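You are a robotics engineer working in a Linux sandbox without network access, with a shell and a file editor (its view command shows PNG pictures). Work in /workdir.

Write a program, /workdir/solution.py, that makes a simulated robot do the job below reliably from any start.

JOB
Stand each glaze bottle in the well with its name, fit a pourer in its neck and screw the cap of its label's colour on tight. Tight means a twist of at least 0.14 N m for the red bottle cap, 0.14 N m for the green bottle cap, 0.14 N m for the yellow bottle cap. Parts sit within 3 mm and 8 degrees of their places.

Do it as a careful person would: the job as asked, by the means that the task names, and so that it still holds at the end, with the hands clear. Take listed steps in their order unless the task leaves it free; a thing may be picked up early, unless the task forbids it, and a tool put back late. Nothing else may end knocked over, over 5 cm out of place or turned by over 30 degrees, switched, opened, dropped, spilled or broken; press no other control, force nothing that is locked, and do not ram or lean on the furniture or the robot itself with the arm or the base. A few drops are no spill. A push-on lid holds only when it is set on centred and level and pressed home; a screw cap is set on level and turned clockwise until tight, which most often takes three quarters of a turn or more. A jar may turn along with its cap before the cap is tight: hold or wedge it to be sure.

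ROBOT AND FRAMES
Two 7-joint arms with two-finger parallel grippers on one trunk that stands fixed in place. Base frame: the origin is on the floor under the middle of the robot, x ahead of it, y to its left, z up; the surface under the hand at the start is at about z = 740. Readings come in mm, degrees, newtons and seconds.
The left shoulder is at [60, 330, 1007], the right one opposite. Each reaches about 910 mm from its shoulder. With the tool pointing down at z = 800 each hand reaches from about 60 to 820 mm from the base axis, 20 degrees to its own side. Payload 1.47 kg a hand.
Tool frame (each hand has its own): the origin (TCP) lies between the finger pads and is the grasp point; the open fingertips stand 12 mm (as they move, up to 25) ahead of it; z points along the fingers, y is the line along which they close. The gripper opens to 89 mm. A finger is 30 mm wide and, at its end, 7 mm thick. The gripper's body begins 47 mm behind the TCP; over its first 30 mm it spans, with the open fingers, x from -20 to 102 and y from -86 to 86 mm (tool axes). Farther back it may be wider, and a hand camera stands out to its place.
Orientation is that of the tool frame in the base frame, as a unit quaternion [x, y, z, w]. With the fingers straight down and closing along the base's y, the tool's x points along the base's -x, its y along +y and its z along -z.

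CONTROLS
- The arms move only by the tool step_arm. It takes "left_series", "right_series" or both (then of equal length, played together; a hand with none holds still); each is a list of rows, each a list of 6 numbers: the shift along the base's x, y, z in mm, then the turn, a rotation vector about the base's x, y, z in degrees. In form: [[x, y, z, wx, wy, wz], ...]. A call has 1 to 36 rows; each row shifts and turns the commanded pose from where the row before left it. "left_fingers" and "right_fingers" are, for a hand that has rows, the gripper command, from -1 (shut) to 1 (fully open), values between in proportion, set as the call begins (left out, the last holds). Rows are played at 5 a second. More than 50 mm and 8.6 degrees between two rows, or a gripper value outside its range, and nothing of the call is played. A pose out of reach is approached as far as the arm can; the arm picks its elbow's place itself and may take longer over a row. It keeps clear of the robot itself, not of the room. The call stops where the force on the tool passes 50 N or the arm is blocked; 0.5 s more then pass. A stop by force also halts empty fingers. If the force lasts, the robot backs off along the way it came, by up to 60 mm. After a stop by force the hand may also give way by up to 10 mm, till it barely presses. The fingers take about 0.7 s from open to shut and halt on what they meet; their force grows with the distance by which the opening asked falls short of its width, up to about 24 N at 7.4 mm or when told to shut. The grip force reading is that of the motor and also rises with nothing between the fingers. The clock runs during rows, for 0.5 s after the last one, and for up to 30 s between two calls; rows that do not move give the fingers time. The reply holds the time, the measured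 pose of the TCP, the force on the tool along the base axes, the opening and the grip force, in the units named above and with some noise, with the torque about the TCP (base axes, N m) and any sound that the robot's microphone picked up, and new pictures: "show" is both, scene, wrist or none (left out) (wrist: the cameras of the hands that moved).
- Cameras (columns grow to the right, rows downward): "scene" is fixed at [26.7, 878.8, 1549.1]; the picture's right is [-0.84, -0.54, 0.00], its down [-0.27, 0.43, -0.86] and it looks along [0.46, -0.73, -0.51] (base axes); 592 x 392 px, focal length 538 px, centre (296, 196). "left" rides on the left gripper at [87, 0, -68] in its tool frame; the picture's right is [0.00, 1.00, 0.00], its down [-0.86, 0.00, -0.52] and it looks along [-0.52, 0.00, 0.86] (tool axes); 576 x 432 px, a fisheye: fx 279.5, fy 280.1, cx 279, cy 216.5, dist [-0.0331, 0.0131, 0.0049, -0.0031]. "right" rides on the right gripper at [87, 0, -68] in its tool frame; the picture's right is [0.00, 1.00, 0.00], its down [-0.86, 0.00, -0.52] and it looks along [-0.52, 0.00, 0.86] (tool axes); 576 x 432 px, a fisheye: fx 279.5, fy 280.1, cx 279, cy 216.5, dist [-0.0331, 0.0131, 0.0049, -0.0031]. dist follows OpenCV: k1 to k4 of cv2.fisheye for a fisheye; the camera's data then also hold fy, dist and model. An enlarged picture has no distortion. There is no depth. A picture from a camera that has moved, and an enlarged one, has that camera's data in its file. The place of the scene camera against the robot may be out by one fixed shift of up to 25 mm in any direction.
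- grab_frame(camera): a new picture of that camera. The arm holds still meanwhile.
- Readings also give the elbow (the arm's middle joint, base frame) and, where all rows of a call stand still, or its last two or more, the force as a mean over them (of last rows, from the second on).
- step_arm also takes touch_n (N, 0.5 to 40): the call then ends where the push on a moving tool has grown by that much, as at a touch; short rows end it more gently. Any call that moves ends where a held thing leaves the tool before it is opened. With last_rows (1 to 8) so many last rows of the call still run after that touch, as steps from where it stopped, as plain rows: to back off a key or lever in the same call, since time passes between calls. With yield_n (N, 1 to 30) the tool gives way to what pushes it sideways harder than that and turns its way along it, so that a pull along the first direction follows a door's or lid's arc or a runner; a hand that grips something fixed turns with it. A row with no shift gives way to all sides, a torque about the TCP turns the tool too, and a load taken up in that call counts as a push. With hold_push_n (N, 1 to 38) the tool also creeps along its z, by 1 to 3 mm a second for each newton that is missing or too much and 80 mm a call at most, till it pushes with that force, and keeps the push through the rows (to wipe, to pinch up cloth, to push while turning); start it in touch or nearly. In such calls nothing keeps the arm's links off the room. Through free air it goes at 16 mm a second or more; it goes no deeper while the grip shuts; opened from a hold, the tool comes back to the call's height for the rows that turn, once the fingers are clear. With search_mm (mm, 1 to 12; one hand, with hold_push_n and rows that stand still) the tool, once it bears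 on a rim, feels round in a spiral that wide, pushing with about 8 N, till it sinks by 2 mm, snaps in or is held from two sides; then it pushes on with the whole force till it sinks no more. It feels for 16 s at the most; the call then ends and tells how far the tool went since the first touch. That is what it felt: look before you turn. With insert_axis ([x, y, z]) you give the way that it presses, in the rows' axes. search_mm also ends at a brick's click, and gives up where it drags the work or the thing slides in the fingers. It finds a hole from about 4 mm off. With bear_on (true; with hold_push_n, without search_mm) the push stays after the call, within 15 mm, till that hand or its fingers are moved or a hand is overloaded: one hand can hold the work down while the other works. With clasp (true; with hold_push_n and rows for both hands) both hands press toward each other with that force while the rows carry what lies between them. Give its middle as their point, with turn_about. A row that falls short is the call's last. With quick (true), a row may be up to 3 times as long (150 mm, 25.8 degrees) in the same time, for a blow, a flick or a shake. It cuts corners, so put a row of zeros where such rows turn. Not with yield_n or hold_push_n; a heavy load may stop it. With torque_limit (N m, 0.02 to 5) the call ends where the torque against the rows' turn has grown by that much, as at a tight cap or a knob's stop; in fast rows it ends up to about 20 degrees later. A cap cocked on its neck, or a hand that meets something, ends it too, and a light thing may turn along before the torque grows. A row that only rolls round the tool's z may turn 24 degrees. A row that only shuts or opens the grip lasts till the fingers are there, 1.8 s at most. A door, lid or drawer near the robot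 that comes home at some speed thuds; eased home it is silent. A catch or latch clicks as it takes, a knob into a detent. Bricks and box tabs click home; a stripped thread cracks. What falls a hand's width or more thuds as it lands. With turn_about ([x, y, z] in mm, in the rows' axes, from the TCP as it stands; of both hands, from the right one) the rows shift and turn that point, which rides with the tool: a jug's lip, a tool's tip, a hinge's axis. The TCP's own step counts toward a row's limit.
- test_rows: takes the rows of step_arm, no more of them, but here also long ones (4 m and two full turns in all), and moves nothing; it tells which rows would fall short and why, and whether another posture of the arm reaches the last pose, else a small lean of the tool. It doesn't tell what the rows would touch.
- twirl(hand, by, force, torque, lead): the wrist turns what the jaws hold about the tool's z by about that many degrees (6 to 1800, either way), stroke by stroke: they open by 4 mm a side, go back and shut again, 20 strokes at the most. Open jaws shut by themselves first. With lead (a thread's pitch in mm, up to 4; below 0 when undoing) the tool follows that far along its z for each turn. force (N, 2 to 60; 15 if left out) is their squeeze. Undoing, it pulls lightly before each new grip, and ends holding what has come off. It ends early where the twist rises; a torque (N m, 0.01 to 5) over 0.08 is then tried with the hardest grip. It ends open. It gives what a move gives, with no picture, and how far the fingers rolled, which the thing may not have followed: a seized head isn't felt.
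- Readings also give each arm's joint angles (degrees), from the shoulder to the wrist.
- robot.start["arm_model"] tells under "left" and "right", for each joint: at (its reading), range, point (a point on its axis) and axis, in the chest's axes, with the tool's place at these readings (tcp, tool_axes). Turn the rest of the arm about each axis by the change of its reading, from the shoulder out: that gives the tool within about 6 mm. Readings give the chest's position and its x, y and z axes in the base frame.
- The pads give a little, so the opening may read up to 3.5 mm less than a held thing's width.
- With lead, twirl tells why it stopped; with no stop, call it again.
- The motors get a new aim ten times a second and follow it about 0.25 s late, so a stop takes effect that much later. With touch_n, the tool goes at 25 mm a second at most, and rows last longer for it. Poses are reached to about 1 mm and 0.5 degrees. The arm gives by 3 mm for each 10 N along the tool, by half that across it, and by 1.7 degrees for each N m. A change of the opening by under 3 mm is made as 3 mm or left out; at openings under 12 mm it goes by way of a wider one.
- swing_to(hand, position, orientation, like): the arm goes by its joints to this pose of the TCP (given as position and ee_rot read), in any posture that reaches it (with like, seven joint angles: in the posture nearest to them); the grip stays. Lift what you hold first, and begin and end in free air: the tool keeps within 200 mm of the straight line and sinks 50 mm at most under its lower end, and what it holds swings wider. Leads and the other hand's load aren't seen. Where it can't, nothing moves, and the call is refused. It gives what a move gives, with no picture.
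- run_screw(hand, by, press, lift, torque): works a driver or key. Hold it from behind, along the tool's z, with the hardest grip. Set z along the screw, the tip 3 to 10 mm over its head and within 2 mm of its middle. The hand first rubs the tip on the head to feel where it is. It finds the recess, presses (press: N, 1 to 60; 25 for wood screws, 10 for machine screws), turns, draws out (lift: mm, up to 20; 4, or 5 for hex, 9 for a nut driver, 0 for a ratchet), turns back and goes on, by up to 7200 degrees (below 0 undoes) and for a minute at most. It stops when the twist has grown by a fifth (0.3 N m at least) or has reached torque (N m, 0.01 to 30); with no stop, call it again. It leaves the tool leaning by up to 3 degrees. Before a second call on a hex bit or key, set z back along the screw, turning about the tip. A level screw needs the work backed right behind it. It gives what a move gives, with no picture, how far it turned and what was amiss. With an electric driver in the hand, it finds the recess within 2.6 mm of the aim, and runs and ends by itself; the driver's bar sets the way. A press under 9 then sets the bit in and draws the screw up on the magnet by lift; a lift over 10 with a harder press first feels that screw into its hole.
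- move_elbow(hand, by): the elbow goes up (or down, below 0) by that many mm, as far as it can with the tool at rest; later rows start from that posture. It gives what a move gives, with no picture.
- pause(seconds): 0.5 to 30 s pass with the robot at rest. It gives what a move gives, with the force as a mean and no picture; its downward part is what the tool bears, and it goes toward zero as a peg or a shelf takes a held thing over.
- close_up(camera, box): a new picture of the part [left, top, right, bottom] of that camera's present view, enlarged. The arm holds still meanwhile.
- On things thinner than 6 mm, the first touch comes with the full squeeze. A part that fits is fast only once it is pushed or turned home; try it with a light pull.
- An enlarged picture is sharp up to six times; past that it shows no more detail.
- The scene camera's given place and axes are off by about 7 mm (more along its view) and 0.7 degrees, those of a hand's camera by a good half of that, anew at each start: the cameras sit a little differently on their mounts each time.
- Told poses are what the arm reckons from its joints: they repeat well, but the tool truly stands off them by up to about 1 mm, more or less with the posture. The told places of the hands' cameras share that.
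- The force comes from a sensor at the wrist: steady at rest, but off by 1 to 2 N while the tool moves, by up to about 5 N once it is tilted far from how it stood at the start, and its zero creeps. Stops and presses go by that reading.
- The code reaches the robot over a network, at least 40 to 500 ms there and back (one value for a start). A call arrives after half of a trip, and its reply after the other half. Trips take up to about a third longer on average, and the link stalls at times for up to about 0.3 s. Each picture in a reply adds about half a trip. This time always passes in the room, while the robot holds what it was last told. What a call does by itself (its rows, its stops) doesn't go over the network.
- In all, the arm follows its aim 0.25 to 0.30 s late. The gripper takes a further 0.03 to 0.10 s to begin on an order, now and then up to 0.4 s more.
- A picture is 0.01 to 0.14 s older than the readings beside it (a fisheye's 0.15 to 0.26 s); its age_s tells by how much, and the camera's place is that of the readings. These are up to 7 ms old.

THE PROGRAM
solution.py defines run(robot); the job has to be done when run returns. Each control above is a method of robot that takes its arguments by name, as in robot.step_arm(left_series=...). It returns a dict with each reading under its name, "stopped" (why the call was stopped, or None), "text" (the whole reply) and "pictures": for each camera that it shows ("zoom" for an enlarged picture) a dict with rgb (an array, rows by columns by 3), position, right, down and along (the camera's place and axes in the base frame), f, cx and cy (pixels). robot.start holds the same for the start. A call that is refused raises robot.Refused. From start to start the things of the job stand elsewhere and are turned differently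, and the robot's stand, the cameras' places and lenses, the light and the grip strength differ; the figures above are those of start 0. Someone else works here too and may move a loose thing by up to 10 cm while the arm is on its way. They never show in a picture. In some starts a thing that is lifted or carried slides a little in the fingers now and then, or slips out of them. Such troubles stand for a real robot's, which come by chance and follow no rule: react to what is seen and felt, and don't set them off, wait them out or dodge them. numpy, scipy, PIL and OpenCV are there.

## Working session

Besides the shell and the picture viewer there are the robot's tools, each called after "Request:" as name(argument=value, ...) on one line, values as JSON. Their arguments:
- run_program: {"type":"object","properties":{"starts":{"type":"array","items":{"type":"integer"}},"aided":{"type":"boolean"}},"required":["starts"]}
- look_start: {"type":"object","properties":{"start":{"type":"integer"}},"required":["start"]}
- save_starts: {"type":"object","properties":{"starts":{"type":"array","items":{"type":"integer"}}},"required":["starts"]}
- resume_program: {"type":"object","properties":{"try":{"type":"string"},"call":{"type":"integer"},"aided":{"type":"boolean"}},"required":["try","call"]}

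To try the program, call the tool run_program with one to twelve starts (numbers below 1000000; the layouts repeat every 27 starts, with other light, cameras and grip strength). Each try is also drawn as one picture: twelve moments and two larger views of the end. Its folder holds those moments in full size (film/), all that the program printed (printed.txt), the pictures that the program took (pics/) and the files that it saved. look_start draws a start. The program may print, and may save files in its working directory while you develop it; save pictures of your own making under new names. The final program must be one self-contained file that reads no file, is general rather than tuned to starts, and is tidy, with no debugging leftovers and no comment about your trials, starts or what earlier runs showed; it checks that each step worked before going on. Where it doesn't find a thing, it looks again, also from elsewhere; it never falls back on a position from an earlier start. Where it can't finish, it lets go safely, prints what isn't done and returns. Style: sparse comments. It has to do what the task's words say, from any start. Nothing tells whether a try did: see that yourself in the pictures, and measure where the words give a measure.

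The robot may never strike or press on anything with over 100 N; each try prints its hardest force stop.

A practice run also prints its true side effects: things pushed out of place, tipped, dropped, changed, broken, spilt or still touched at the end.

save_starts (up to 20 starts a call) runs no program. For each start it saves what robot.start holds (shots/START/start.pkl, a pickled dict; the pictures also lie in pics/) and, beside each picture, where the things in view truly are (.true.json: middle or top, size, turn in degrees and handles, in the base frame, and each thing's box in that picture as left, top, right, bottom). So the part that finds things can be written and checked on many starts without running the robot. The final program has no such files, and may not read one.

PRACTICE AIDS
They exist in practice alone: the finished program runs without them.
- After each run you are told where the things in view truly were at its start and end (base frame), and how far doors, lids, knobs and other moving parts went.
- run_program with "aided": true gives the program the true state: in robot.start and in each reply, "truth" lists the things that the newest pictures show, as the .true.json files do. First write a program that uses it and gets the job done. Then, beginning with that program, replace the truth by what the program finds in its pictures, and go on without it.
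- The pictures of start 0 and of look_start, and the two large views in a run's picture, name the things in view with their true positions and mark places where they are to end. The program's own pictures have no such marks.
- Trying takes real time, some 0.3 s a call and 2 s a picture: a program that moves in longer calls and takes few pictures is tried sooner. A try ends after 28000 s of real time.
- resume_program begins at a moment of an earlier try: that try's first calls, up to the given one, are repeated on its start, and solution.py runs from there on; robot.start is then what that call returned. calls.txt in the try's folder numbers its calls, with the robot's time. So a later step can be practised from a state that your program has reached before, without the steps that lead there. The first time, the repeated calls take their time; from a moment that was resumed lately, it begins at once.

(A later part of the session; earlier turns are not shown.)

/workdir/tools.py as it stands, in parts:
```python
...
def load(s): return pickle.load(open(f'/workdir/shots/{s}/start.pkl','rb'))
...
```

```bash
cd /workdir && cat src/60_scout.py src/70_handler.py
```

```text
# ---------------------------------------------------------------- finding things

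class Scout:
    """Keeps the room's map: the rack, what stands around it, and the parts."""

    def __init__(self, hands, room):
        self.left, self.right = self.hands = hands
        self.room = room
        self.grid_shifts = itertools.cycle([(0, 0, 0), (-70, 60, 0), (50, -70, 0)])

    def wide_views(self):
        yield self.right.first_view
        yield self.left.first_view
        for hand, inward in itertools.product((self.right, self.left), (5, 30)):
            with suppress(Setback):
                hand.other.park()
                hand.travel(hand.rest_pose(inward) @ pose(rotation=turn(y=50)))
                yield hand.look(place(hand.tool, 400 * UP), 400)

    def find_bench(self):
        room, views, best = self.room, [], 0.55
        for view in self.wide_views():
            views.append(view)
            rack, share = find_rack(view)
            if share > best:
                room.rack, best = levelled(rack, TABLE + RACK_HEIGHT), share
            if room.rack is not None:
                room.wall = next(filter(None, (find_wall(seen, room.rack) for seen in views)), None)
            note("bench", round(share, 2), rack[:3, 3], room.wall)
            if best > 0.85 and room.wall:
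                break
        if room.rack is None:
            raise Setback("the rack is not in sight")

    def survey(self):
        room, views = self.room, []
        for hand in self.hands:
            with suppress(Setback):
                hand.call("move_elbow", hand=hand.name, by=150)
        self.find_bench()
        self.left.park()
        for hand, spots in ((self.left, ((180, 160), (-60, 220))),
                            (self.right, ((-80, -40), (180, -40), (220, -280), (-50, -280)))):
            if hand.rack is None:
                hand.calibrate()
            for spot in spots:
                point = place(room.rack, (*spot, -RACK_HEIGHT))
                with suppress(Setback):
                    hand.overlook(point, 470)
                    if spot[0] > 0:
                        views.append(hand.look(point, 400))
                        room.leaflet = find_leaflet(views, room.rack)
                    self.scan(hand, point, 250)
        KEEP["room"] = (room.rack, room.wells, room.wall, room.leaflet)
        if len(room.wells) < len(COLOURS):
            raise Setback("the names on the wells could not be read")
        for colour in COLOURS:
            with suppress(Setback):
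                self.find(BOTTLE, colour)

    def scan(self, hand, centre, radius, thorough=False):
        """Notes the parts around the centre that are not known yet; if thorough, fallen ones as well."""
        room, view = self.room, hand.look(centre, radius)
        for kind, fallen in dict.fromkeys([(BOTTLE, False), (BOTTLE, thorough), (CAP, thorough), (POURER, thorough)]):
            for colour, point in sightings(view, kind, fallen, centre, radius)[:12]:
                solids = room.solids()
                if distance(solids, (*point[:2], TABLE + 8)) < 5 or not in_sight(point[None], view.eye, solids):
                    continue
                if kind is BOTTLE and not fallen:
                    near = spokes(24)[spokes(24) @ (view.eye - point) >= 0]
                    colour = nearest_tint(view, point + 19 * near - 26 * UP, GLAZE_TINT)
                leans = [0] * (kind is not BOTTLE or not fallen) + [*kind.leans] * (fallen and room.lacks(kind, colour))
                part = self.identify(hand, kind, colour, point, leans) if leans else None
                if part:
                    twins = [twin for twin in room.known(kind, colour) if colour and not twin.seated]
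                    room.parts = [other for other in room.parts if other not in twins] + [part]

    def identify(self, hand, kind, colour, point, leans):
        """Such a part as a close view shows it at the point, in one of the leans; None if it does not."""
        def evidence(part):
            share = part.fit_resting([view], solids, 4.0 if kind is BOTTLE and not part.fallen else 6.0)
            return (share - 0.5) * len(part.outline(local(part.frame, view.eye)))

        view, solids = hand.look(point, max(kind.width, kind.mark * any(leans)) + 20), self.room.solids()
        headings = {0: range(0, 90, 18) if kind is BOTTLE else [0], 180: [0]}
        part = max((resting(kind, colour, point, heading, tilt) for tilt in leans
                    for heading in headings.get(tilt, range(0, 360, 20))), key=evidence)
        share = part.fit_resting([view], solids, 3.0)
        note("confirm", part, part.middle, round(bearing(part.frame[:3, 0])), "lean", round(lean(part.frame)), round(share, 2))
        ends_unseen = kind is CAP and abs(unit(view.eye - part.middle) @ part.frame[:3, 2]) < 0.22
        return part if share > 0.5 and not ends_unseen else None

    def lookouts(self, near):
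        if near is not None:
            for offset in ((0, 0), (-100, 100), (-100, -100), (110, 30)):
                yield np.array([*(near[:2] + offset), TABLE])
        shift = next(self.grid_shifts)
        for y, x in itertools.product((-320, -130, 60, 250), (-130, 50, 230)):
            yield place(self.room.rack, np.add((x, y, -RACK_HEIGHT), shift))

    def search(self, kind, colour, near=None):
        """Looks around till such a part is no longer missing."""
        for point in self.lookouts(near):
            if not self.room.lacks(kind, colour):
                break
            hand = min(self.hands, key=lambda hand: length(point - hand.linkage.shoulder))
            with suppress(Setback):
                hand.overlook(point, 400)
                self.scan(hand, point, 220, thorough=True)

    def find(self, kind, colour=None):
        """The loose parts of this kind and colour; first looks for whatever is missing."""
        room = self.room
        while room.lost:
            self.search(room.lost[0].kind, room.lost[0].colour, room.lost[0].middle)
            room.lost.pop(0)
        if not room.known(kind, colour):
            self.search(kind, colour)
        if not room.known(kind, colour):
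            raise Setback(f"no {Part(kind, colour, None)} is in sight")
        return room.known(kind, colour)

    def locate(self, part, views):
        """Measures a resting part anew; the last view has to show that it is still there."""
        was, solids = part.frame, self.room.solids([part])
        share = part.fit_resting(views[-1:], solids)
        if share < 0.38:
            note("locate", part, round(share, 2), part.frame[:3, 3], change(was, part.frame)[[0, 1, 5]])
            part.frame = was
            raise Setback(f"the {part} is not where it was")
        part.fit_resting(views, solids, 2.5)
        note("locate", part, round(share, 2), part.frame[:3, 3], change(was, part.frame)[[0, 1, 5]])
        return part.frame

    def sight(self, hand, part, point):
        """The pose of a seated part, from a close view of that point on it."""
        view = hand.look(point, 25)
        try:
            return self.locate(part, [view])
        except Setback:
            self.inspect(hand, part, view)
            return levelled(part.frame, part.frame[2, 3])

    def measure_slide(self, hand):
        """Measures how far the held part has slid down in the fingers since it was last seen."""
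        part, view = hand.part, hand.look_at(hand.part)
        kind, solids, expected = part.kind, self.room.solids([part]), view.tool @ hand.held
        frame, best = expected, 0.0
        for start in [*np.arange(0, kind.height - kind.hold + kind.depth, 4.5), -4.5]:
            trial = Part(kind, part.colour, shifted(expected, -start * UP))
            share = trial.fit([view], solids, (0.1, 1, 4, 0, 0, 0), 3.5, turn(z=bearing(view.tool[:3, 0])))
            if share > max(best, 0.45) and trial.frame[2, 3] < expected[2, 3] + 7:
                frame, best = trial.frame, share
            if best > 0.75:
                break
        note("slide", part, round(best, 2), change(expected, frame)[:3] @ turn(z=bearing(view.tool[:3, 0])))
        KEEP.setdefault("holds", []).append((REC.n, kind.name, part.colour, hand.held))
        pinched_off = kind is POURER and hand.width < (hand.firm_width or 0) - 0.65
        if hand.firm_width and (pinched_off or not best):
            hand.firm_width = None
            raise Setback(f"the {part} has turned in the fingers")
        hand.held = np.linalg.inv(view.tool) @ frame
        part.frame = hand.tool @ hand.held
        return expected[2, 3] - frame[2, 3]

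    def inspect(self, hand, part, view):
        """Measures place and lean of a part that was put down, from that view and new ones."""
        expected, solids, start = part.frame, self.room.solids([part]), hand.tool
        for offset in ((0, 0, 0), (-25, 20, -25), (-25, -20, -25)):
            if any(offset):
                hand.go(start @ pose(offset))
            views = [view, view := hand.look_at(part)]
            part.frame = expected
            share = part.fit(views, solids, (2, 2, 3, 4, 4, 3 * (part.kind is BOTTLE)), 4.0)
            note("inspect", part, round(share, 2), change(expected, part.frame), part.middle)
            if share > 0.5:
                return
        part.frame = expected
        self.room.lose(part)
        raise Setback(f"the {part} is not where it was put")


# ---------------------------------------------------------------- taking and placing

@dataclass
class Grasp:
    cost: float
    hand: Hand
    hold: np.ndarray
    opening: float


def run_up(kind, tools):
    """The way from a seat to where the held part waits; a small part waits aside, not to hide the neck."""
    aside = 0 if kind is BOTTLE else 70 - 25 * tools[..., 2, :1]
    return (kind.entry + 40) * UP - aside * np.cross(UP, tools[..., :3, 1])


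class Handler:
    """Takes parts and puts them in their places."""

    def __init__(self, hands, room, scout):
        self.hands, self.room, self.scout = hands, room, scout

    def costs(self, hand, tools, opening, back, without):
        """How awkward each tool pose is, with the way back from it; infinite where it cannot be had."""
        solids = hand.obstacles(without)
        costs = 0.5 * np.array([180 - lean(tool) for tool in tools])
        least = np.full(len(tools), np.inf)
        for share in (0.0, 1.0, 0.5, 0.25):
            left = np.flatnonzero(least > 0)
            if len(left):
                goals = tools[left].copy()
                goals[:, :3, 3] += share * np.broadcast_to(back, (len(tools), 3))[left]
                joints, margins = hand.margins(goals, opening, solids)
                least[left] = np.minimum(least[left], margins)
                costs[left] += np.abs(joints[:, 4:]) @ (0.02, 0, 0.01)
        return np.where(least > 0, costs + 3 * np.maximum(10 - least, 0), np.inf)

    def grasps(self, part, holds, without=()):
        """The ways to take the part, the easiest first."""
        tools, grasps = part.frame @ holds, []
        for hand, (spare, extra) in itertools.product(self.hands, ((22, 0), (10, 12))):
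            if hand.rack is not None:
                opening = part.width + spare
                costs = self.costs(hand, tools, opening, -part.kind.run_in * tools[:, :3, 2], [part, *without])
                grasps += [Grasp(costs[k] + extra, hand, holds[k], opening) for k in np.flatnonzero(costs < np.inf)]
        return sorted(grasps, key=lambda grasp: grasp.cost)

    def placings(self, hand, part, held, seat, without):
        """The turns of the seat that the hand can serve, with their costs."""
        seats = seat @ np.array(part.spins())
        if 20 < lean(seat) < 160:
            seats = np.array([pose(seat[:3, 3], turn(z=heading) @ rotation)
                              for rotation in seats[:, :3, :3] for heading in range(0, 360, 30)])
        seats = seats[from_above(seats @ np.linalg.inv(held))]
        tools = seats @ np.linalg.inv(held)
        costs = self.costs(hand, tools, part.width + 14, run_up(part.kind, tools), [part, *without])
        return [(costs[k], seats[k]) for k in np.argsort(costs) if np.isfinite(costs[k])]

    def delivery(self, hand, start, part, held, placings):
        """The first of the placings to which there is a way: its cost, the seat and the way."""
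        for cost, seat in placings[:3]:
            home = seat @ np.linalg.inv(held)
            stops = hand.route(start, shifted(home, run_up(part.kind, home)), part, held)
            if stops:
                return cost, seat, stops
        return np.inf, None, None

    def choose_grasp(self, part, grasps, seat, without=()):
        """The easiest of the grasps in which the part can also be put on the seat, or None."""
        def total(option):
            return option[0].cost + option[1][0][0]

        placings, options = {}, []
        for grasp in grasps:
            if len(options) >= 12 and grasp.cost > min(map(total, options)) / 2:
                break
            key = (grasp.hand.name, *grasp.hold[2].round(2))
            if key not in placings:
                placings[key] = self.placings(grasp.hand, part, np.linalg.inv(grasp.hold), seat, without)
            if placings[key]:
                options.append((grasp, placings[key]))
        for grasp, ends in sorted(options, key=total)[:12]:
            if self.delivery(grasp.hand, part.frame @ grasp.hold, part, np.linalg.inv(grasp.hold), ends)[2]:
                note("grasp", part, part.frame[:2, 3], grasp.hand.name, round(grasp.cost), round(ends[0][0]), "tilt", round(180 - lean(grasp.hold)), "open", grasp.opening)
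                return grasp
        return None

    def free_spots(self, part):
        """Places on the table in front of the rack with room for the part, the nearest first."""
        points = place(self.room.rack, mesh((-220, -260), (-119, 200), 20.0, -RACK_HEIGHT).reshape(-1, 3))
        room = distance(self.room.solids([part])[1:], points + 10 * UP)
        spots = []
        for point in points[np.argsort(length(points - part.middle) - 8 * np.minimum(room, 90))]:
            if len(spots) < 4 and all(length(point - spot) > 70 for spot in spots):
                spots.append(point)
        return spots

    def close_in(self, part, grasp):
        """Brings the open fingers around the part, looking at it on the way."""
        def aim(share):
            return part.frame @ grasp.hold @ pose(-share * part.kind.run_in * UP)

        hand, views = grasp.hand, []
        hand.other.park()
        hand.travel(aim(1))
        try:
            hand.grip(grasp.opening)
            for share in (1.0, 0.55, 0.0):
                if views:
                    hand.go(aim(share), touch_n=6)
                views.append(hand.look_at(part))
                self.scout.locate(part, views)
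            hand.align(aim(0))
        except Setback:
            hand.move(aim(1))
            if part.seated:
                self.scout.inspect(hand, part, hand.look_at(part))
            else:
                self.room.lose(part)
            raise

    def take(self, part, grasp):
        hand = grasp.hand
        self.close_in(part, grasp)
        hand.grip(0)
        if abs(hand.width - part.width) > 3.5:
            self.let_go(hand, part)
            self.room.lose(part)
            raise Setback(f"the fingers missed the {part}")
        # The fingers centre and square the part; what is off in their own plane stays.
        error = change(np.eye(4), np.linalg.inv(hand.tool) @ part.frame @ grasp.hold)
        hand.part, hand.held = part, nudge(error * (1, 0, 1, 0, 1, 0)) @ np.linalg.inv(grasp.hold)
        hand.firm_width = hand.width

    def carry(self, hand, seat, without=()):
        """Takes the held part over the seat; returns the turn in which it is to sit there."""
        part = hand.part
        placings = self.placings(hand, part, hand.held, seat, without)
        _, end, stops = self.delivery(hand, hand.tool, part, hand.held, placings)
        if not stops:
            raise Setback(f"there is no free way for the {part}")
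        hand.go(stops[0], step=15)
        slide = max(self.scout.measure_slide(hand), 0)
        for stop in stops[1:]:
            stop = shifted(stop, slide * UP)
            if length(change(hand.tool, stop)) > 3:
                hand.go(stop)
        self.scout.measure_slide(hand)
        return np.linalg.inv(seat) @ end

    def lower(self, hand, seat):
        """Lowers the held part onto its seat, and feels for the way in if it bears on the rim."""
        def short(by=4.5):
            return part.frame[2, 3] > seat[2, 3] + by

        part = hand.part
        home = seat @ np.linalg.inv(hand.held)
        above = shifted(home, (part.kind.entry + 5) * UP)
        hand.go(shifted(above, 22 * UP))
        if not hand.move(above, touch_n=8):
            hand.align(above, hand.held[:3, 3])
            hand.move(shifted(hand.tool, (home[2, 3] - 8 - hand.tool[2, 3]) * UP), step=2.5, touch_n=10)
        note("lower", part, change(seat, part.frame)[:3])
        if short():
            self.scout.measure_slide(hand)
        if short() and not short(part.kind.entry + 18):
            hand.rows(np.zeros((2, 6)), hold_push_n=12, search_mm=3, insert_axis=[0, 0, -1])
            self.scout.measure_slide(hand)
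            note("searched", part, change(seat, part.frame)[:3])
        if short():
            hand.move(shifted(above, 50 * UP))
            raise Setback(f"the {part} does not go in")

    def let_go(self, hand, part):
        """Opens the fingers and draws them back; returns a close view of the part."""
        hand.part = None
        hand.grip(max(hand.width, part.width) + 14)
        view = hand.look_at(part)
        hand.go(hand.tool @ pose(-part.kind.run_in * UP))
        return view

    def put(self, hand, seat, measure_seat, without):
        part = hand.part
        spin = self.carry(hand, seat, without)
        seat = measure_seat(hand) @ spin
        self.lower(hand, seat)
        part.frame = seat
        self.scout.inspect(hand, part, self.let_go(hand, part))
        if length(part.middle - seat[:3, 3] - part.kind.height / 2 * UP) > 3 or lean(part.frame) > 6:
            raise Setback(f"the {part} does not sit right")
        part.seated = True

    def lay(self, hand, spot=None):
        """Lowers the held part till it bears, at the spot or else where it is, and lets go."""
        part = hand.part
        if spot is not None:
            spin = self.carry(hand, spot)
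            hand.go(shifted(spot @ spin @ np.linalg.inv(hand.held), 20 * UP))
        for level, step in ((TABLE + 25, 5), (TABLE - 15, 2)):
            if hand.move(shifted(hand.tool, (level - part.lowest) * UP), step=step, touch_n=5):
                break
        self.room.lose(part)
        self.let_go(hand, part)

    def spots(self, part):
        """Poses just over free spots of the table, the more upright ones first."""
        leans = [0] + [tilt for tilt in part.kind.leans if tilt < lean(part.frame) - 10]
        return [shifted(resting(part.kind, part.colour, point, 0, tilt).frame, 4 * UP)
                for tilt, point in itertools.product(leans, self.free_spots(part))]

    def set_down(self, hand):
        """Puts the held part on the table: on a free spot if there is no room right below it."""
        part = hand.part
        crowded = distance(self.room.solids([part])[1:], (*part.middle[:2], TABLE + 10)) < part.kind.width + 10
        for spot in [*self.spots(part) * bool(crowded), None]:
            if hand.part:
                with suppress(Setback):
                    self.lay(hand, spot)

    def shift(self, part):
        """Takes the part to a free spot and stands it up as far as it can; tells whether a hand could."""
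        grasps = self.grasps(part, part.waist_holds() if part.fallen else part.holds())
        for spot in self.spots(part):
            grasp = self.choose_grasp(part, grasps, spot)
            if grasp:
                note("RELAY", spot[:2, 3], round(lean(part.frame)), round(lean(spot)))
                self.take(part, grasp)
                self.lay(grasp.hand, spot)
                return True
        return False

    def bring(self, kind, colour, seat, measure_seat, without=()):
        """Takes such a part to the seat; if no one grasp serves, first shifts it or what hems it in."""
        for _ in range(6):
            parts = sorted(self.scout.find(kind, colour), key=lambda part: length(part.middle - seat[:3, 3]))
            for part in parts:
                grasp = not part.fallen and self.choose_grasp(part, self.grasps(part, part.holds()), seat, without)
                if grasp:
                    self.take(part, grasp)
                    self.put(grasp.hand, seat, measure_seat, without)
                    return part
            if not any(map(self.shift, parts + self.room.neighbours(parts[0], 110))):
                break
        raise Setback(f"no hand can take the {parts[0]} to its place")
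```

```bash
cd /workdir && cat src/90_main.py mock.py tmp/e2.py build.sh exp.sh dev.py brief.py tr.sh show.py
```

```text
# ---------------------------------------------------------------- the job

POURER_SEAT, CAP_REST, CAP_SEAT = 119.0, 122.5, 113.5   # heights of their feet over the bottle's
TWIST = 0.25   # N m, well over what counts as tight
SURVEYS, SETBACKS = 3, 8


class Job:
    def __init__(self, robot):
        self.room = Room()
        left, right = self.hands = [Hand(robot, name, self.room) for name in ("left", "right")]
        left.other, right.other = right, left
        self.scout = Scout(self.hands, self.room)
        self.handler = Handler(self.hands, self.room, self.scout)
        self.steps = {"stand it in its well": self.stand_bottle, "fit its pourer": self.fit_pourer,
                      "screw its cap on": self.screw_cap}
        self.tight, self.jammed = set(), set()

    def seated(self, kind, colour):
        return next((part for part in self.room.known(kind, colour) if part.seated), None)

    def to_do(self, colour):
        done = [bool(self.seated(kind, colour)) for kind in (BOTTLE, POURER)] + [colour in self.tight, False]
        return list(self.steps)[done.index(False):]

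    def well(self, rack, colour):
        return levelled(rack, rack[2, 3] - WELL_DEPTH) @ pose((0, self.room.wells[colour], 0))

    def stand_bottle(self, colour):
        def measure_seat(hand):
            view = hand.look(seat[:3, 3] + WELL_DEPTH * UP, 130)
            rack, share = fit([view], rack_outline, lambda state: hand.rack @ nudge(state),
                              (1, 1, 0.1, 0.01, 0.01, 0.3), (2.5, 1.5), self.room.solids())
            note("rack", round(share, 2), change(self.well(hand.rack, colour), self.well(rack, colour)))
            return self.well(rack if share > 0.5 else hand.rack, colour)

        seat = self.well(self.room.rack, colour)
        self.handler.bring(BOTTLE, colour, seat, measure_seat)

    def fit_pourer(self, colour):
        def measure_seat(hand):
            return shifted(self.scout.sight(hand, bottle, bottle.top), POURER_SEAT * UP)

        bottle = self.seated(BOTTLE, colour)
        bottle.frame = levelled(bottle.frame, self.room.rack[2, 3] - WELL_DEPTH)
        pourer = self.handler.bring(POURER, None, shifted(bottle.frame, POURER_SEAT * UP), measure_seat, [bottle])
        pourer.colour = colour

    def screw_cap(self, colour):
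        def measure_seat(hand):
            return levelled(self.scout.sight(hand, pourer, pourer.middle), floor + CAP_REST)

        stack = bottle, pourer = self.seated(BOTTLE, colour), self.seated(POURER, colour)
        cap, floor = self.seated(CAP, colour), bottle.frame[2, 3]
        if not cap:
            cap = self.handler.bring(CAP, colour, shifted(bottle.frame, CAP_REST * UP), measure_seat, stack)
        cap.frame = levelled(cap.frame, cap.frame[2, 3])
        grasps = self.handler.grasps(cap, cap.holds([0]), stack)
        if not grasps:
            raise Setback(f"no hand can turn the {cap}")
        hand = grasps[0].hand
        self.handler.close_in(cap, grasps[0])
        if colour in self.jammed:
            self.jammed.remove(colour)
            hand.twirl(-1200, 1.5 * TWIST)
            hand.move(shifted(hand.tool, -15 * UP), step=2.5, touch_n=3)
        stalled = "torque" in hand.twirl(1200, TWIST)
        cap.frame = levelled(cap.frame, floor + CAP_SEAT)
        self.scout.inspect(hand, cap, self.handler.let_go(hand, cap))
        if not stalled:
            raise Setback(f"the {cap} is not tight yet")
        if cap.frame[2, 3] > floor + CAP_SEAT + 3.5:
            self.jammed.add(colour)
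            raise Setback(f"the {cap} has jammed")
        self.tight.add(colour)

    def survey(self):
        for _ in range(SURVEYS):
            try:
                self.scout.survey()
                return True
            except Setback as setback:
                print(setback)
        return False

    def work(self):
        setbacks = dict.fromkeys(COLOURS[::-1], 0)
        while waiting := [colour for colour, count in setbacks.items() if self.to_do(colour) and count < SETBACKS]:
            colour = min(waiting, key=lambda colour: (-len(self.to_do(colour)), setbacks[colour]))
            try:
                note("STEP", self.to_do(colour)[0], colour)
                self.steps[self.to_do(colour)[0]](colour)
            except Setback as setback:
                print(f"{FLAVOUR[colour]}: {setback}")
                note("SETBACK", setback)
                setbacks[colour] += 1
                for hand in self.hands:
                    if hand.part:
                        self.handler.set_down(hand)

    def finish(self):
        for hand in self.hands:
            with suppress(Setback):
                hand.park()
        for colour in COLOURS:
            if self.to_do(colour):
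                print(f"Not done for the {FLAVOUR[colour]} bottle: {', '.join(self.to_do(colour))}.")


def run(robot):
    job = Job(robot)
    if job.survey():
        job.work()
    job.finish()
"""Offline planner test: a robot that follows commands exactly, with perfect perception."""
import glob,sys,pickle,time,os
os.environ['OMP_NUM_THREADS']=os.environ['OPENBLAS_NUM_THREADS']='1'
from tools import *
exec(''.join(open(f).read() for f in sorted(glob.glob('/workdir/src/*.py'))))
np.set_printoptions(precision=0,suppress=True,linewidth=170)
LOG=[]; KEEP={}
def note(*a): LOG.append(a)
class REC: n=0
class Robot:
    class Refused(Exception): pass
    def __init__(s,start): s.start=start; s.state=dict(start); s.L={h:Linkage(start,h) for h in('left','right')}
    def set(s,h,T,q=None):
        if q is None: q=s.L[h].solve([T])[0][0]
        s.state.update({h+'_position':T[:3,3],h+'_ee_rot':Rotation.from_matrix(T[:3,:3]).as_quat(),h+'_joint angles':q})
    def reply(s,stopped=None): return dict(s.state,stopped=stopped,**{'fingers rolled':1000})
    def pause(s,**k): return s.reply()
    def twirl(s,**k): return s.reply('torque')
    def swing_to(s,hand,position,orientation,like):
        s.set(hand,pose(position,Rotation.from_quat(orientation).as_matrix()),like); return s.reply()
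    def step_arm(s,**k):
        for h,H in zip(('left','right'),s.job.hands):
            if h+'_series' in k:
                T=tool_pose(s.state,h); w=np.sum(k[h+'_series'],0)
                if k.get('touch_n')==10: w[2]+=8
                s.set(h,pose(T[:3,3]+w[:3],turn(*w[3:])@T[:3,:3]))
            if h+'_fingers' in k:
                w=(k[h+'_fingers']+1)*44.5
                s.state[h+'_width']=w or min(s.job.room.parts,key=lambda p:length(place(p.frame,p.kind.hold*UP)-place(T,15*UP))).kind.width
        return s.reply()
Hand.look=lambda *a:None
Scout.locate=lambda s,part,views:part.frame
Scout.measure_slide=lambda s,hand:0.
Scout.inspect=lambda *a:None
def fit(views,outline,arrange,slack,*a): return arrange(np.zeros(len(slack))),1.
ROOMS={}
for f in sorted(glob.glob('/workdir/runs/*/log.pkl'))[30:]:
    n=int(f.split('start')[1].split('/')[0])%27
    if n not in ROOMS and not os.path.exists('/workdir/tmp/rooms.pkl'):
        D=pickle.load(open(f,'rb'))
        if 'room' in D['keep']: ROOMS[n]=D['keep']['room']
if ROOMS: pickle.dump(ROOMS,open('/workdir/tmp/rooms.pkl','wb'))
ROOMS=pickle.load(open('/workdir/tmp/rooms.pkl','rb'))
def make(n):
    S=load(n); R=Robot(S); job=R.job=Job(R); room=job.room; del LOG[:]
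    if n%27 in ROOMS: room.rack,room.wells,room.wall,room.leaflet=ROOMS[n%27]
    else:
        r=find_rack(job.hands[1].first_view)[0]; room.rack=pose((round((r[0,3]-25)/50)*50+25,round((r[1,3]-80+15)/50)*50-15,786))
        room.wells=dict(zip(COLOURS,WELL_PLACES)); room.wall=420; room.leaflet=room.rack@pose((250,0,-46))
    for t in truth(n):
        w=t['name'].split(); K={'bottle':BOTTLE,'cap':CAP,'pourer':POURER}.get(w[-1])
        if K: room.parts.append(Part(K,{'cherry':'red','apple':'green','chilli':'yellow','white':None}.get(w[0],w[0]),pose((*t['centre'][:2],740),turn(z=t['yaw']*(K is BOTTLE)))))
    def survey():
        for h in job.hands: h.rack=room.rack; R.set(h.name,h.tool); h.call("pause"); h.parking=h.read("joint angles")
        for h in job.hands: h.park()
    job.scout.survey=survey
    return job
def play(job):
    import io,contextlib
    o=io.StringIO()
    with contextlib.redirect_stdout(o):
        try: job.survey(); job.work()
        except Setback as e: print(e)
        job.finish()
    return sorted(set(o.getvalue().strip().split('\n'))-{''})
def one(a):
    n,seed=a; job=make(n); what=''; t=time.time()
    if seed:
        rng=np.random.default_rng(seed*100+n); p=job.room.parts[rng.integers(9)]
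        for _ in range(100):
            f=shifted(p.frame,turn(z=rng.uniform(0,360))[:,0]*rng.uniform(50,100))
            if distance(job.room.solids([p])[1:],f[:3,3]+11*UP)>{BOTTLE:33,CAP:17,POURER:12}[p.kind]+15: p.frame=f; break
        what=f'{p} {p.frame[:2,3]} rel {p.frame[:2,3]-job.room.rack[:2,3]}'
    out=play(job)
    return n,seed,what,round(time.time()-t),sum(l[0]=='RELAY' for l in LOG),max([l[4]+l[5] for l in LOG if l[0]=='grasp']+[0]),[o for o in out if 'Not done' not in o],any('Not done' in o for o in out)
if __name__=='__main__':
    import multiprocessing as mp
    seeds=eval(sys.argv[1]); ns=eval(sys.argv[2]) if len(sys.argv)>2 else range(27); T=[]
    for r in mp.Pool(os.cpu_count()).imap(one,[(n,s) for s in seeds for n in ns]):
        T.append(r[3])
        if r[4] or r[6]: print(*r,flush=True)
    print(len(T),'runs, seconds',np.percentile(T,(50,100)))


def tip(job,kind,colour,leans):
    H=job.handler; near=None
    for tilt in leans:
        ps=job.scout.find(kind,colour)
        p=min(ps,key=lambda p:(p.fallen,p.middle[0]) if near is None else length(p.middle-near))
        p.fallen=True; grasps=H.grasps(p,p.waist_holds())
        for point in H.free_spots(p):
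            spot=shifted(resting(kind,colour,point,0,tilt).frame,4*UP); g=H.choose_grasp(p,grasps,spot)
            if g:
                H.take(p,g); H.lay(g.hand,spot); near=p.middle; break
        else: print('cannot tip',p,tilt)

def run(robot):
    job=Job(robot); job.survey()
    n=int(robot.start['left_position'][0]*10)%2
    for a in PLAN:
        try: tip(job,*a)
        except Setback as e:
            print('tip',e)
            for h in job.hands:
                if h.part: job.handler.set_down(h)
    job.scout.find(POURER)
    for h in job.hands: h.park()
    print('tipped at',REC.n); note('TIPPED')
    job.work(); job.finish()
PLAN=[(CAP,'red',[90,180]),(POURER,None,[67,117]),(BOTTLE,'green',[90])]
#!/bin/sh
cd /workdir
if [ "$1" = final ]; then cat src/*.py | grep -v -E '^\s*(note\(|KEEP)' > solution.py; else cat src/*.py dev.py > solution.py; fi
python3 -m py_compile solution.py
#!/bin/sh
cd /workdir; cat src/*.py $1 dev.py > solution.py; python3 -m py_compile solution.py


import pickle, time
class Recorder:
    def __init__(s, robot):
        s._r = robot; s.start = robot.start; s.Refused = robot.Refused; s.last = robot.start; s.log = []; s.n = 0
        s.trace = open('trace.txt', 'w')
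    def __getattr__(s, name):
        def call(**k):
            try: r = getattr(s._r, name)(**k)
            except s.Refused as e:
                print('REFUSED', name, k, e, file=s.trace); raise
            s.n += 1
            if 'left_position' in r:
                s.last = r; h = k.get('hand') or ('left' if 'left_series' in k else 'right' if 'right_series' in k else s.h); s.h = h
                o = {a: b for a, b in k.items() if a not in ('hand', 'position', 'orientation', 'like', 'seconds') and 'series' not in a}
                extra = r['text'].split('clock:')[0].strip().replace('\n', ' / ') + ' '.join(l for l in r['text'].split('chest axes')[-1].split('\n')[1:])
                extra += ' '.join(l for l in r['text'].split('clock:')[-1].split('\n') if 'sound' in l)
                print(s.n, name, h[0], o, r['clock'], r[h + '_position'], 'F', r.get(h + '_wrist_force'), 'M', r[h + '_moment'], 'w', r[h + '_width'], 'q', np.round(r[h + '_joint angles']).astype(int).tolist(), extra, file=s.trace, flush=True)
            if r.get('pictures'):
                pics = {a: dict(p, rgb=None, call=s.n) for a, p in r['pictures'].items()}
                s.log.append((name, k.get('camera'), dict(s.last, pictures=pics, truth=r.get('truth'))))
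                print(s.n, name, k, file=s.trace)
            return r
        return call
    h = 'right'
def note(*a):
    print('   #', *a, file=REC.trace, flush=True)
_run = run
def run(robot):
    global REC
    np.set_printoptions(precision=2, suppress=True, linewidth=200)
    REC = Recorder(robot)
    try: _run(REC)
    finally: pickle.dump(dict(log=REC.log, start=robot.start, keep=KEEP), open('log.pkl', 'wb'))
KEEP = {}
import sys,glob,re
for d in sorted(glob.glob(f'/workdir/runs/{sys.argv[1]}*')):
    out=[]
    for l in open(d+'/trace.txt'):
        w=l.split()
        if w[0]!='#':
            c=w[0]
            if 'sound' in l and 'click' not in l: out.append(c+' '+l[l.index('sound'):][:50].strip())
            continue
        v=[float(x) for x in re.findall(r'-?\d+\.?\d*',l)]
        if w[1] in('searched','RELAY') or w[1]=='slide' and (v[0]<.55 or abs(v[3])>2 or abs(v[2])>1) or w[1]=='locate' and (v[0]<.45 or max(map(abs,v[4:6]))>3.5) or w[1]=='inspect' and v[0]<.7 or w[1]=='calib' and (v[0]<4 or v[1]<.85) or w[1]=='grasp' and v[2]+v[3]>60:
            out.append(c+' '+' '.join(w[1:])[:90])
    print(d.split('/')[-1],' | '.join(out))
#!/bin/sh
# tr.sh run pattern before after
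grep -v close_up /workdir/runs/$1/trace.txt | grep -B$3 -A$4 -m${5:-1} -E "$2" | sed 's/ q \[[^]]*\]//; s/ M \[[^]]*\]//; s/step_arm/st/; s/{} //; s/the force on the tool changed by as much as was asked.*/TOUCH/' | tr -s ' ' | cut -c1-200
from lib import *
import sys
ims=[]; size=int(sys.argv[1]); n=int(sys.argv[2])
for a in sys.argv[3:]:
    run,calls=a.split(':'); D=getrun(run)
    for c in calls.split(','):
        p=min(D['pics'],key=lambda p:abs(p['call']-int(c)-.1))
        im=cv2.resize((255*(rgb(p)['rgb']/255)**0.7).astype(np.uint8),(size,size),interpolation=cv2.INTER_AREA)
        cv2.putText(im,f"{run.split('t')[-1]}:{p['call']}",(3,14),0,.5,(0,255,255),1); ims.append(im)
save('a.png',grid(ims,n))
```

```bash
cd /workdir && ls runs | tail -8; for r in runs/026*; do echo == $r; cat $r/printed.txt | head -30; done; ./tr.sh $(basename runs/026*start21) "grasp" 0 28 1
```

```text
024_start118
024_start124
024_start126
024_start132
024_start133
025_start22
026_start0
026_start21
== runs/026_start0
cannot tip red cap 180
tip there is no free way for the white pourer
Traceback (most recent call last):
  File "solution.py", line 1606, in run
    try: _run(REC)
         ~~~~^^^^^
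  File "solution.py", line 1569, in run
    for h in job.hands: h.park()
                        ~~~~~~^^
  File "solution.py", line 954, in park
    self.travel(self.rest_pose())
    ~~~~~~~~~~~^^^^^^^^^^^^^^^^^^
  File "solution.py", line 916, in travel
    raise Setback(f"the {self.name} hand has no free way to {goal[:3, 3].round()}")
<run_path>.Setback: the right hand has no free way to [ 359. -304. 1080.]
== runs/026_start21
cannot tip red cap 180
cannot tip white pourer 117
tip the left hand has no free way to [ 359.  304. 1080.]
Traceback (most recent call last):
  File "solution.py", line 1606, in run
    try: _run(REC)
         ~~~~^^^^^
  File "solution.py", line 1569, in run
    for h in job.hands: h.park()
                        ~~~~~~^^
  File "solution.py", line 954, in park
    self.travel(self.rest_pose())
    ~~~~~~~~~~~^^^^^^^^^^^^^^^^^^
  File "solution.py", line 916, in travel
    raise Setback(f"the {self.name} hand has no free way to {goal[:3, 3].round()}")
<run_path>.Setback: the left hand has no free way to [ 359.  304. 1080.]
 # grasp red cap [ 522.81 -367.56] right 22 32 tilt 40 open 55.4
69 swing_to r 89.7 [564.3, -344.0, 814.4] F [-0.2, 0.4, 0.4] w 88.8 
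70 st r {'right_fingers': 0.24494382022471917} 91.2 [563.8, -344.1, 814.4] F [-0.4, 0.4, 0.0] w 54.8 
71 pause r 92.4 [563.8, -344.1, 814.4] F [-0.2, 0.4, 0.1] w 54.8 
 # locate red cap 1.0 [ 521.89 -367.68 740.85] [-0.92 -0.12 0.04]
73 st r {'touch_n': 6} 94.4 [549.4, -351.3, 794.3] F [-0.2, 0.6, 0.4] w 54.8 
74 pause r 95.5 [549.5, -351.3, 794.4] F [-0.3, 0.5, 0.4] w 54.8 
 # locate red cap 1.0 [ 521.8 -367.66 740.85] [-0.09 0.03 -0.1 ]
76 st r {'touch_n': 6} 97.8 [532.4, -361.2, 772.6] F [-0.5, 0.3, 0.9] w 54.8 
77 pause r 99.0 [532.5, -361.1, 772.6] F [-0.5, 0.5, 0.7] w 54.8 
 # locate red cap 1.0 [ 522.34 -367.3 741.01] [ 0.54 0.35 -0.24]
79 st r {'right_fingers': -1.0} 100.8 [532.3, -361.4, 772.5] F [-0.7, 0.7, 0.7] w 33.6 
80 st r 102.8 [532.4, -361.3, 832.0] F [-0.6, 0.9, 0.4] w 33.2 
81 pause r 103.9 [532.4, -361.4, 832.1] F [-0.6, 0.2, 0.8] w 33.2 
 # slide red cap 0.79 [0.01 1.56 0.27]
83 st r 105.9 [532.5, -361.6, 920.9] F [-1.1, 0.3, 0.1] w 33.2 
84 st r 111.5 [489.1, -291.9, 921.9] F [-1.3, 0.3, -0.5] w 32.4 
85 st r 113.4 [488.7, -293.4, 819.7] F [-1.4, 0.1, 0.0] w 32.4 
86 pause r 114.5 [488.7, -293.4, 820.2] F [-1.5, 0.5, 0.1] w 32.4 
 # slide red cap 0.79 [-0.03 1.1 1.91]
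88 st r 116.1 [486.0, -343.8, 789.7] F [-1.6, -0.2, -0.1] w 32.4 
89 st r {'touch_n': 5} 117.0 [485.7, -344.1, 790.8] F [-1.5, 0.0, -0.3] w 32.4 
90 st r {'touch_n': 5} 120.5 [486.0, -344.1, 768.1] F [-1.2, 0.6, 0.1] w 32.4 stopped in row 14 (right hand): TOUCH
91 st r {'right_fingers': 0.06516853932584277} 121.8 [486.0, -344.2, 768.1] F [-1.2, 0.2, -0.1] w 47.6 
92 pause r 123.0 [486.0, -344.2, 768.1] F [-1.3, 0.4, -0.1] w 47.6 
94 st r 124.6 [486.4, -302.7, 803.6] F [-1.4, 0.2, -0.3] w 47.6 
95 swing_to r 128.1 [441.3, -358.4, 1038.4] F [0.1, -1.1, -0.3] w 47.6 
96 st r {'right_fingers': 1.0} 129.6 [441.3, -358.1, 1038.6] F [0.0, -1.3, 0.0] w 88.8 
97 pause r 130.8 [441.3, -358.1, 1038.6] F [0.2, -1.3, 0.2] w 88.8 
```

```bash
cd /workdir && cat src/20_view.py lib.py; python3 -c "
import pickle,numpy as np
S=pickle.load(open('shots/0/start.pkl','rb'))
for h in ('left','right'):
    m=S['arm_model'][h]
    for k in m: print(h,k,m[k])
"
```

```text
# ---------------------------------------------------------------- pictures

# An edge's cue: the mix of red, green and blue that is higher on its inner side.
ANY = np.zeros(3)
BRIGHT = np.array([1.0, 1.0, 1.0]) / 3
WARM = np.array([0.6, 0.3, -1.0])
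HUE = {"red": np.array([0.8, -1.0, 0.0]), "green": np.array([-1.0, 1.0, -0.1]),
       "yellow": np.array([0.4, 0.5, -1.0])}


class View:
    """A hand camera's picture; its place is the tool's pose times the camera's mount."""

    def __init__(self, picture, tool, mount, width=OPEN):
        self.rgb = cv2.GaussianBlur(picture["rgb"].astype(np.float32), (0, 0), 0.6)
        self.focal = np.array([picture["f"], picture.get("fy", picture["f"])])
        self.centre = np.array([picture["cx"], picture["cy"]]) - 0.5
        self.lens = picture["dist"] if picture.get("model") == "fisheye" else None
        self.tool, self.frame, self.width = tool, tool @ mount, width

    @property
    def eye(self):
        return self.frame[:3, 3]

    def pixels(self, seen):
        if self.lens is None:
            return self.centre + self.focal * seen[..., :2] / np.maximum(seen[..., 2:], 1.0)
        angle = np.arctan2(length(seen[..., :2]), seen[..., 2])
        radius = angle * np.polyval(np.r_[self.lens[::-1], 1], np.minimum(angle, 1.3) ** 2)
        return self.centre + self.focal * unit(seen[..., :2]) * radius[..., None]

    def colours_at(self, pixels):
        flat = pixels.reshape(-1, pixels.shape[-2], 2).astype(np.float32)
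        colours = cv2.remap(self.rgb, flat, None, cv2.INTER_LINEAR, borderMode=cv2.BORDER_REPLICATE)
        return colours.reshape(*pixels.shape[:-1], 3)

    def colours(self, points):
        return self.colours_at(self.pixels(local(self.frame, points)))

    def shows(self, points):
        """Which points lie in the picture and are not behind the gripper."""
        seen = local(self.frame, points)
        pixels = self.pixels(seen)
        inside = np.all((pixels > 2) & (pixels < np.array(self.rgb.shape[1::-1]) - 3), -1)
        inside &= unit(seen)[..., 2] > 0.52
        eye, far = local(self.tool, self.eye), local(self.tool, points)
        tip, a = fingertip(self.width), self.width / 2
        for x in (15.5, 0.0, -15.5):
            share = (x - eye[0]) / np.minimum(far[..., 0] - eye[0], -1e-6)
            crossing = eye + share[..., None] * (far - eye)
            y, z = np.abs(crossing[..., 1]), crossing[..., 2]
            finger = (y > a - 0.5) & (y < a + 10 + 0.6 * (tip - z)) & (z < tip + 1.5)
            inside &= ~((share < 1) & (finger | (z < -44)))
        return inside


def tint(colours):
    """Log brightness, red over green and green over blue."""
    r, g, b = np.moveaxis(np.log(np.asarray(colours) + 4.0), -1, 0)
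    return np.stack([(r + g) / 2, r - g, g - b], -1)


def blueness(tints):
    return tints @ (1.0, -0.5, -1.0)


def mesh(low, high, step, z):
    x, y = np.meshgrid(np.arange(low[0], high[0], step), np.arange(low[1], high[1], step), indexing="ij")
    return np.dstack([x, y, np.full_like(x, z)])


def camera_pose(picture):
    axes = np.c_[picture["right"], picture["down"], picture["along"]]
    return pose(picture["position"], turn(*rotvec(axes)))


def tool_pose(reading, name):
    return pose(reading[name + "_position"], Rotation.from_quat(reading[name + "_ee_rot"]).as_matrix())
from tools import *
import glob
exec(''.join(open(f).read() for f in sorted(glob.glob('/workdir/src/[0-8]*.py'))))
np.set_printoptions(precision=2,suppress=True,linewidth=170)
def mkview(p,r=None,h=None,mount=None):
    r=r or p['reading']; h=h or p['cam']; T=tool_pose(r,h)
    return View(p,T,np.linalg.inv(T)@camera_pose(p) if mount is None else mount,r[h+'_width'])
def overlay(v,frame,outline,im=None,col=(0,255,255)):
    im=np.clip(v.rgb,0,255).astype(np.uint8) if im is None else im
    E=outline(local(frame,v.eye)); P=place(frame,E[:,0]); m=v.shows(P)
    for u,k in zip(v.pixels(local(v.frame,P)),m): cv2.circle(im,(int(round(u[0])),int(round(u[1]))),1,col if k else (255,0,255),-1)
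    return im
def getrun(run):
    D=pickle.load(open(f'/workdir/runs/{run}/log.pkl','rb')); P=[]
    for n,c,r in D['log']:
        for a,p in r['pictures'].items():
            P.append(dict(p,reading=r,cam=c,file=sorted((f for f in glob.glob(f'/workdir/runs/{run}/pics/*.png') if '/000_' not in f),key=lambda f:int(f.split('/')[-1].split('_')[0]))[len(P)]))
    D['pics']=P; return D
def rgb(p):
    if p['rgb'] is None: p['rgb']=cv2.imread(p['file'])[...,::-1].copy()
    return p
SURV=['008_start0','008_start22']+[f'009_start{s}' for s in (1,4,7,9,12,16,20,23)]
def callview(D,c):
    p=[p for p in D['pics'] if p['call']==c][0]; return mkview(rgb(p),mount=D['keep'][p['cam']][0])
def marks(v,b,reach=1.2,solids=(),w=320,h=400,f=1.5):
    E=b.outline(local(b.frame,v.eye)); P=place(b.frame,E[:,0]); m=v.shows(P)&in_sight(P,v.eye,solids); E=E[m]; P=P[m]
    at,n,ok=trace(v,b.frame,E,reach); u=v.pixels(local(v.frame,P)); good=ok&(abs(np.sum((u-at)*n,1))<.6)
    im=np.pad((255*(np.clip(v.rgb/255,0,1))**0.6).astype(np.uint8),((300,300),(300,300),(0,0)))
    lo=((u.min(0)+u.max(0))/2+300-(w/2,h/2)).astype(int); im=cv2.resize(im[lo[1]:lo[1]+h,lo[0]:lo[0]+w],None,fx=f,fy=f)
    for q,g,o in zip((u+300-lo+.5)*f-.5,good,ok): cv2.circle(im,tuple(np.round(q).astype(int).tolist()),1,(0,255,255) if g else (0,0,255) if o else (255,0,255),-1)
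    return im
left at [57.42, -17.25, -17.97, 114.79, -5.29, 81.65, -139.15]
left range [[-175.0, 175.0], [-116.0, 118.0], [-175.0, 175.0], [-3.0, 181.0], [-175.0, 175.0], [-95.0, 178.0], [-175.0, 175.0]]
left point [[60.0, 330.0, 0.0], [60.0, 330.0, 0.0], [13.2, 403.2, 279.8], [52.5, 371.8, 294.6], [321.5, 147.6, 321.6], [321.5, 147.6, 321.6], [378.9, 97.7, 224.6]]
left axis [[0.0, 0.0, -1.0], [0.8426, 0.5385, 0.0], [0.1597, -0.2499, -0.955], [0.6429, 0.7605, -0.0915], [-0.7471, 0.6489, 0.1443], [0.6558, 0.755, -0.0002], [-0.0006, 0.0008, 1.0]]
left slides [False, False, False, False, False, False, False]
left tcp [379.0, 97.6, 74.8]
left tool_axes [[-1.0, 0.0022, -0.0006], [0.0022, 1.0, -0.0008], [0.0006, -0.0008, -1.0]]
right at [78.67, -34.82, -43.81, 117.33, -23.3, 89.47, -139.41]
right range [[-175.0, 175.0], [-116.0, 118.0], [-175.0, 175.0], [-3.0, 181.0], [-175.0, 175.0], [-95.0, 178.0], [-175.0, 175.0]]
right point [[60.0, -330.0, 0.0], [60.0, -330.0, 0.0], [27.1, -494.1, 240.5], [68.9, -470.7, 262.2], [349.1, -270.1, 329.6], [349.1, -270.1, 329.6], [406.5, -220.6, 232.5]]
right axis [[0.0, 0.0, 1.0], [-0.9805, 0.1965, 0.0], [-0.1122, -0.5599, 0.8209], [-0.5958, 0.6991, 0.3954], [0.758, 0.6522, -0.0108], [-0.6522, 0.758, -0.0001], [-0.0012, -0.0012, -1.0]]
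right slides [False, False, False, False, False, False, False]
right tcp [406.4, -220.8, 82.7]
right tool_axes [[-1.0, -0.0022, 0.0012], [-0.0022, 1.0, -0.0012], [-0.0012, -0.0012, -1.0]]
```

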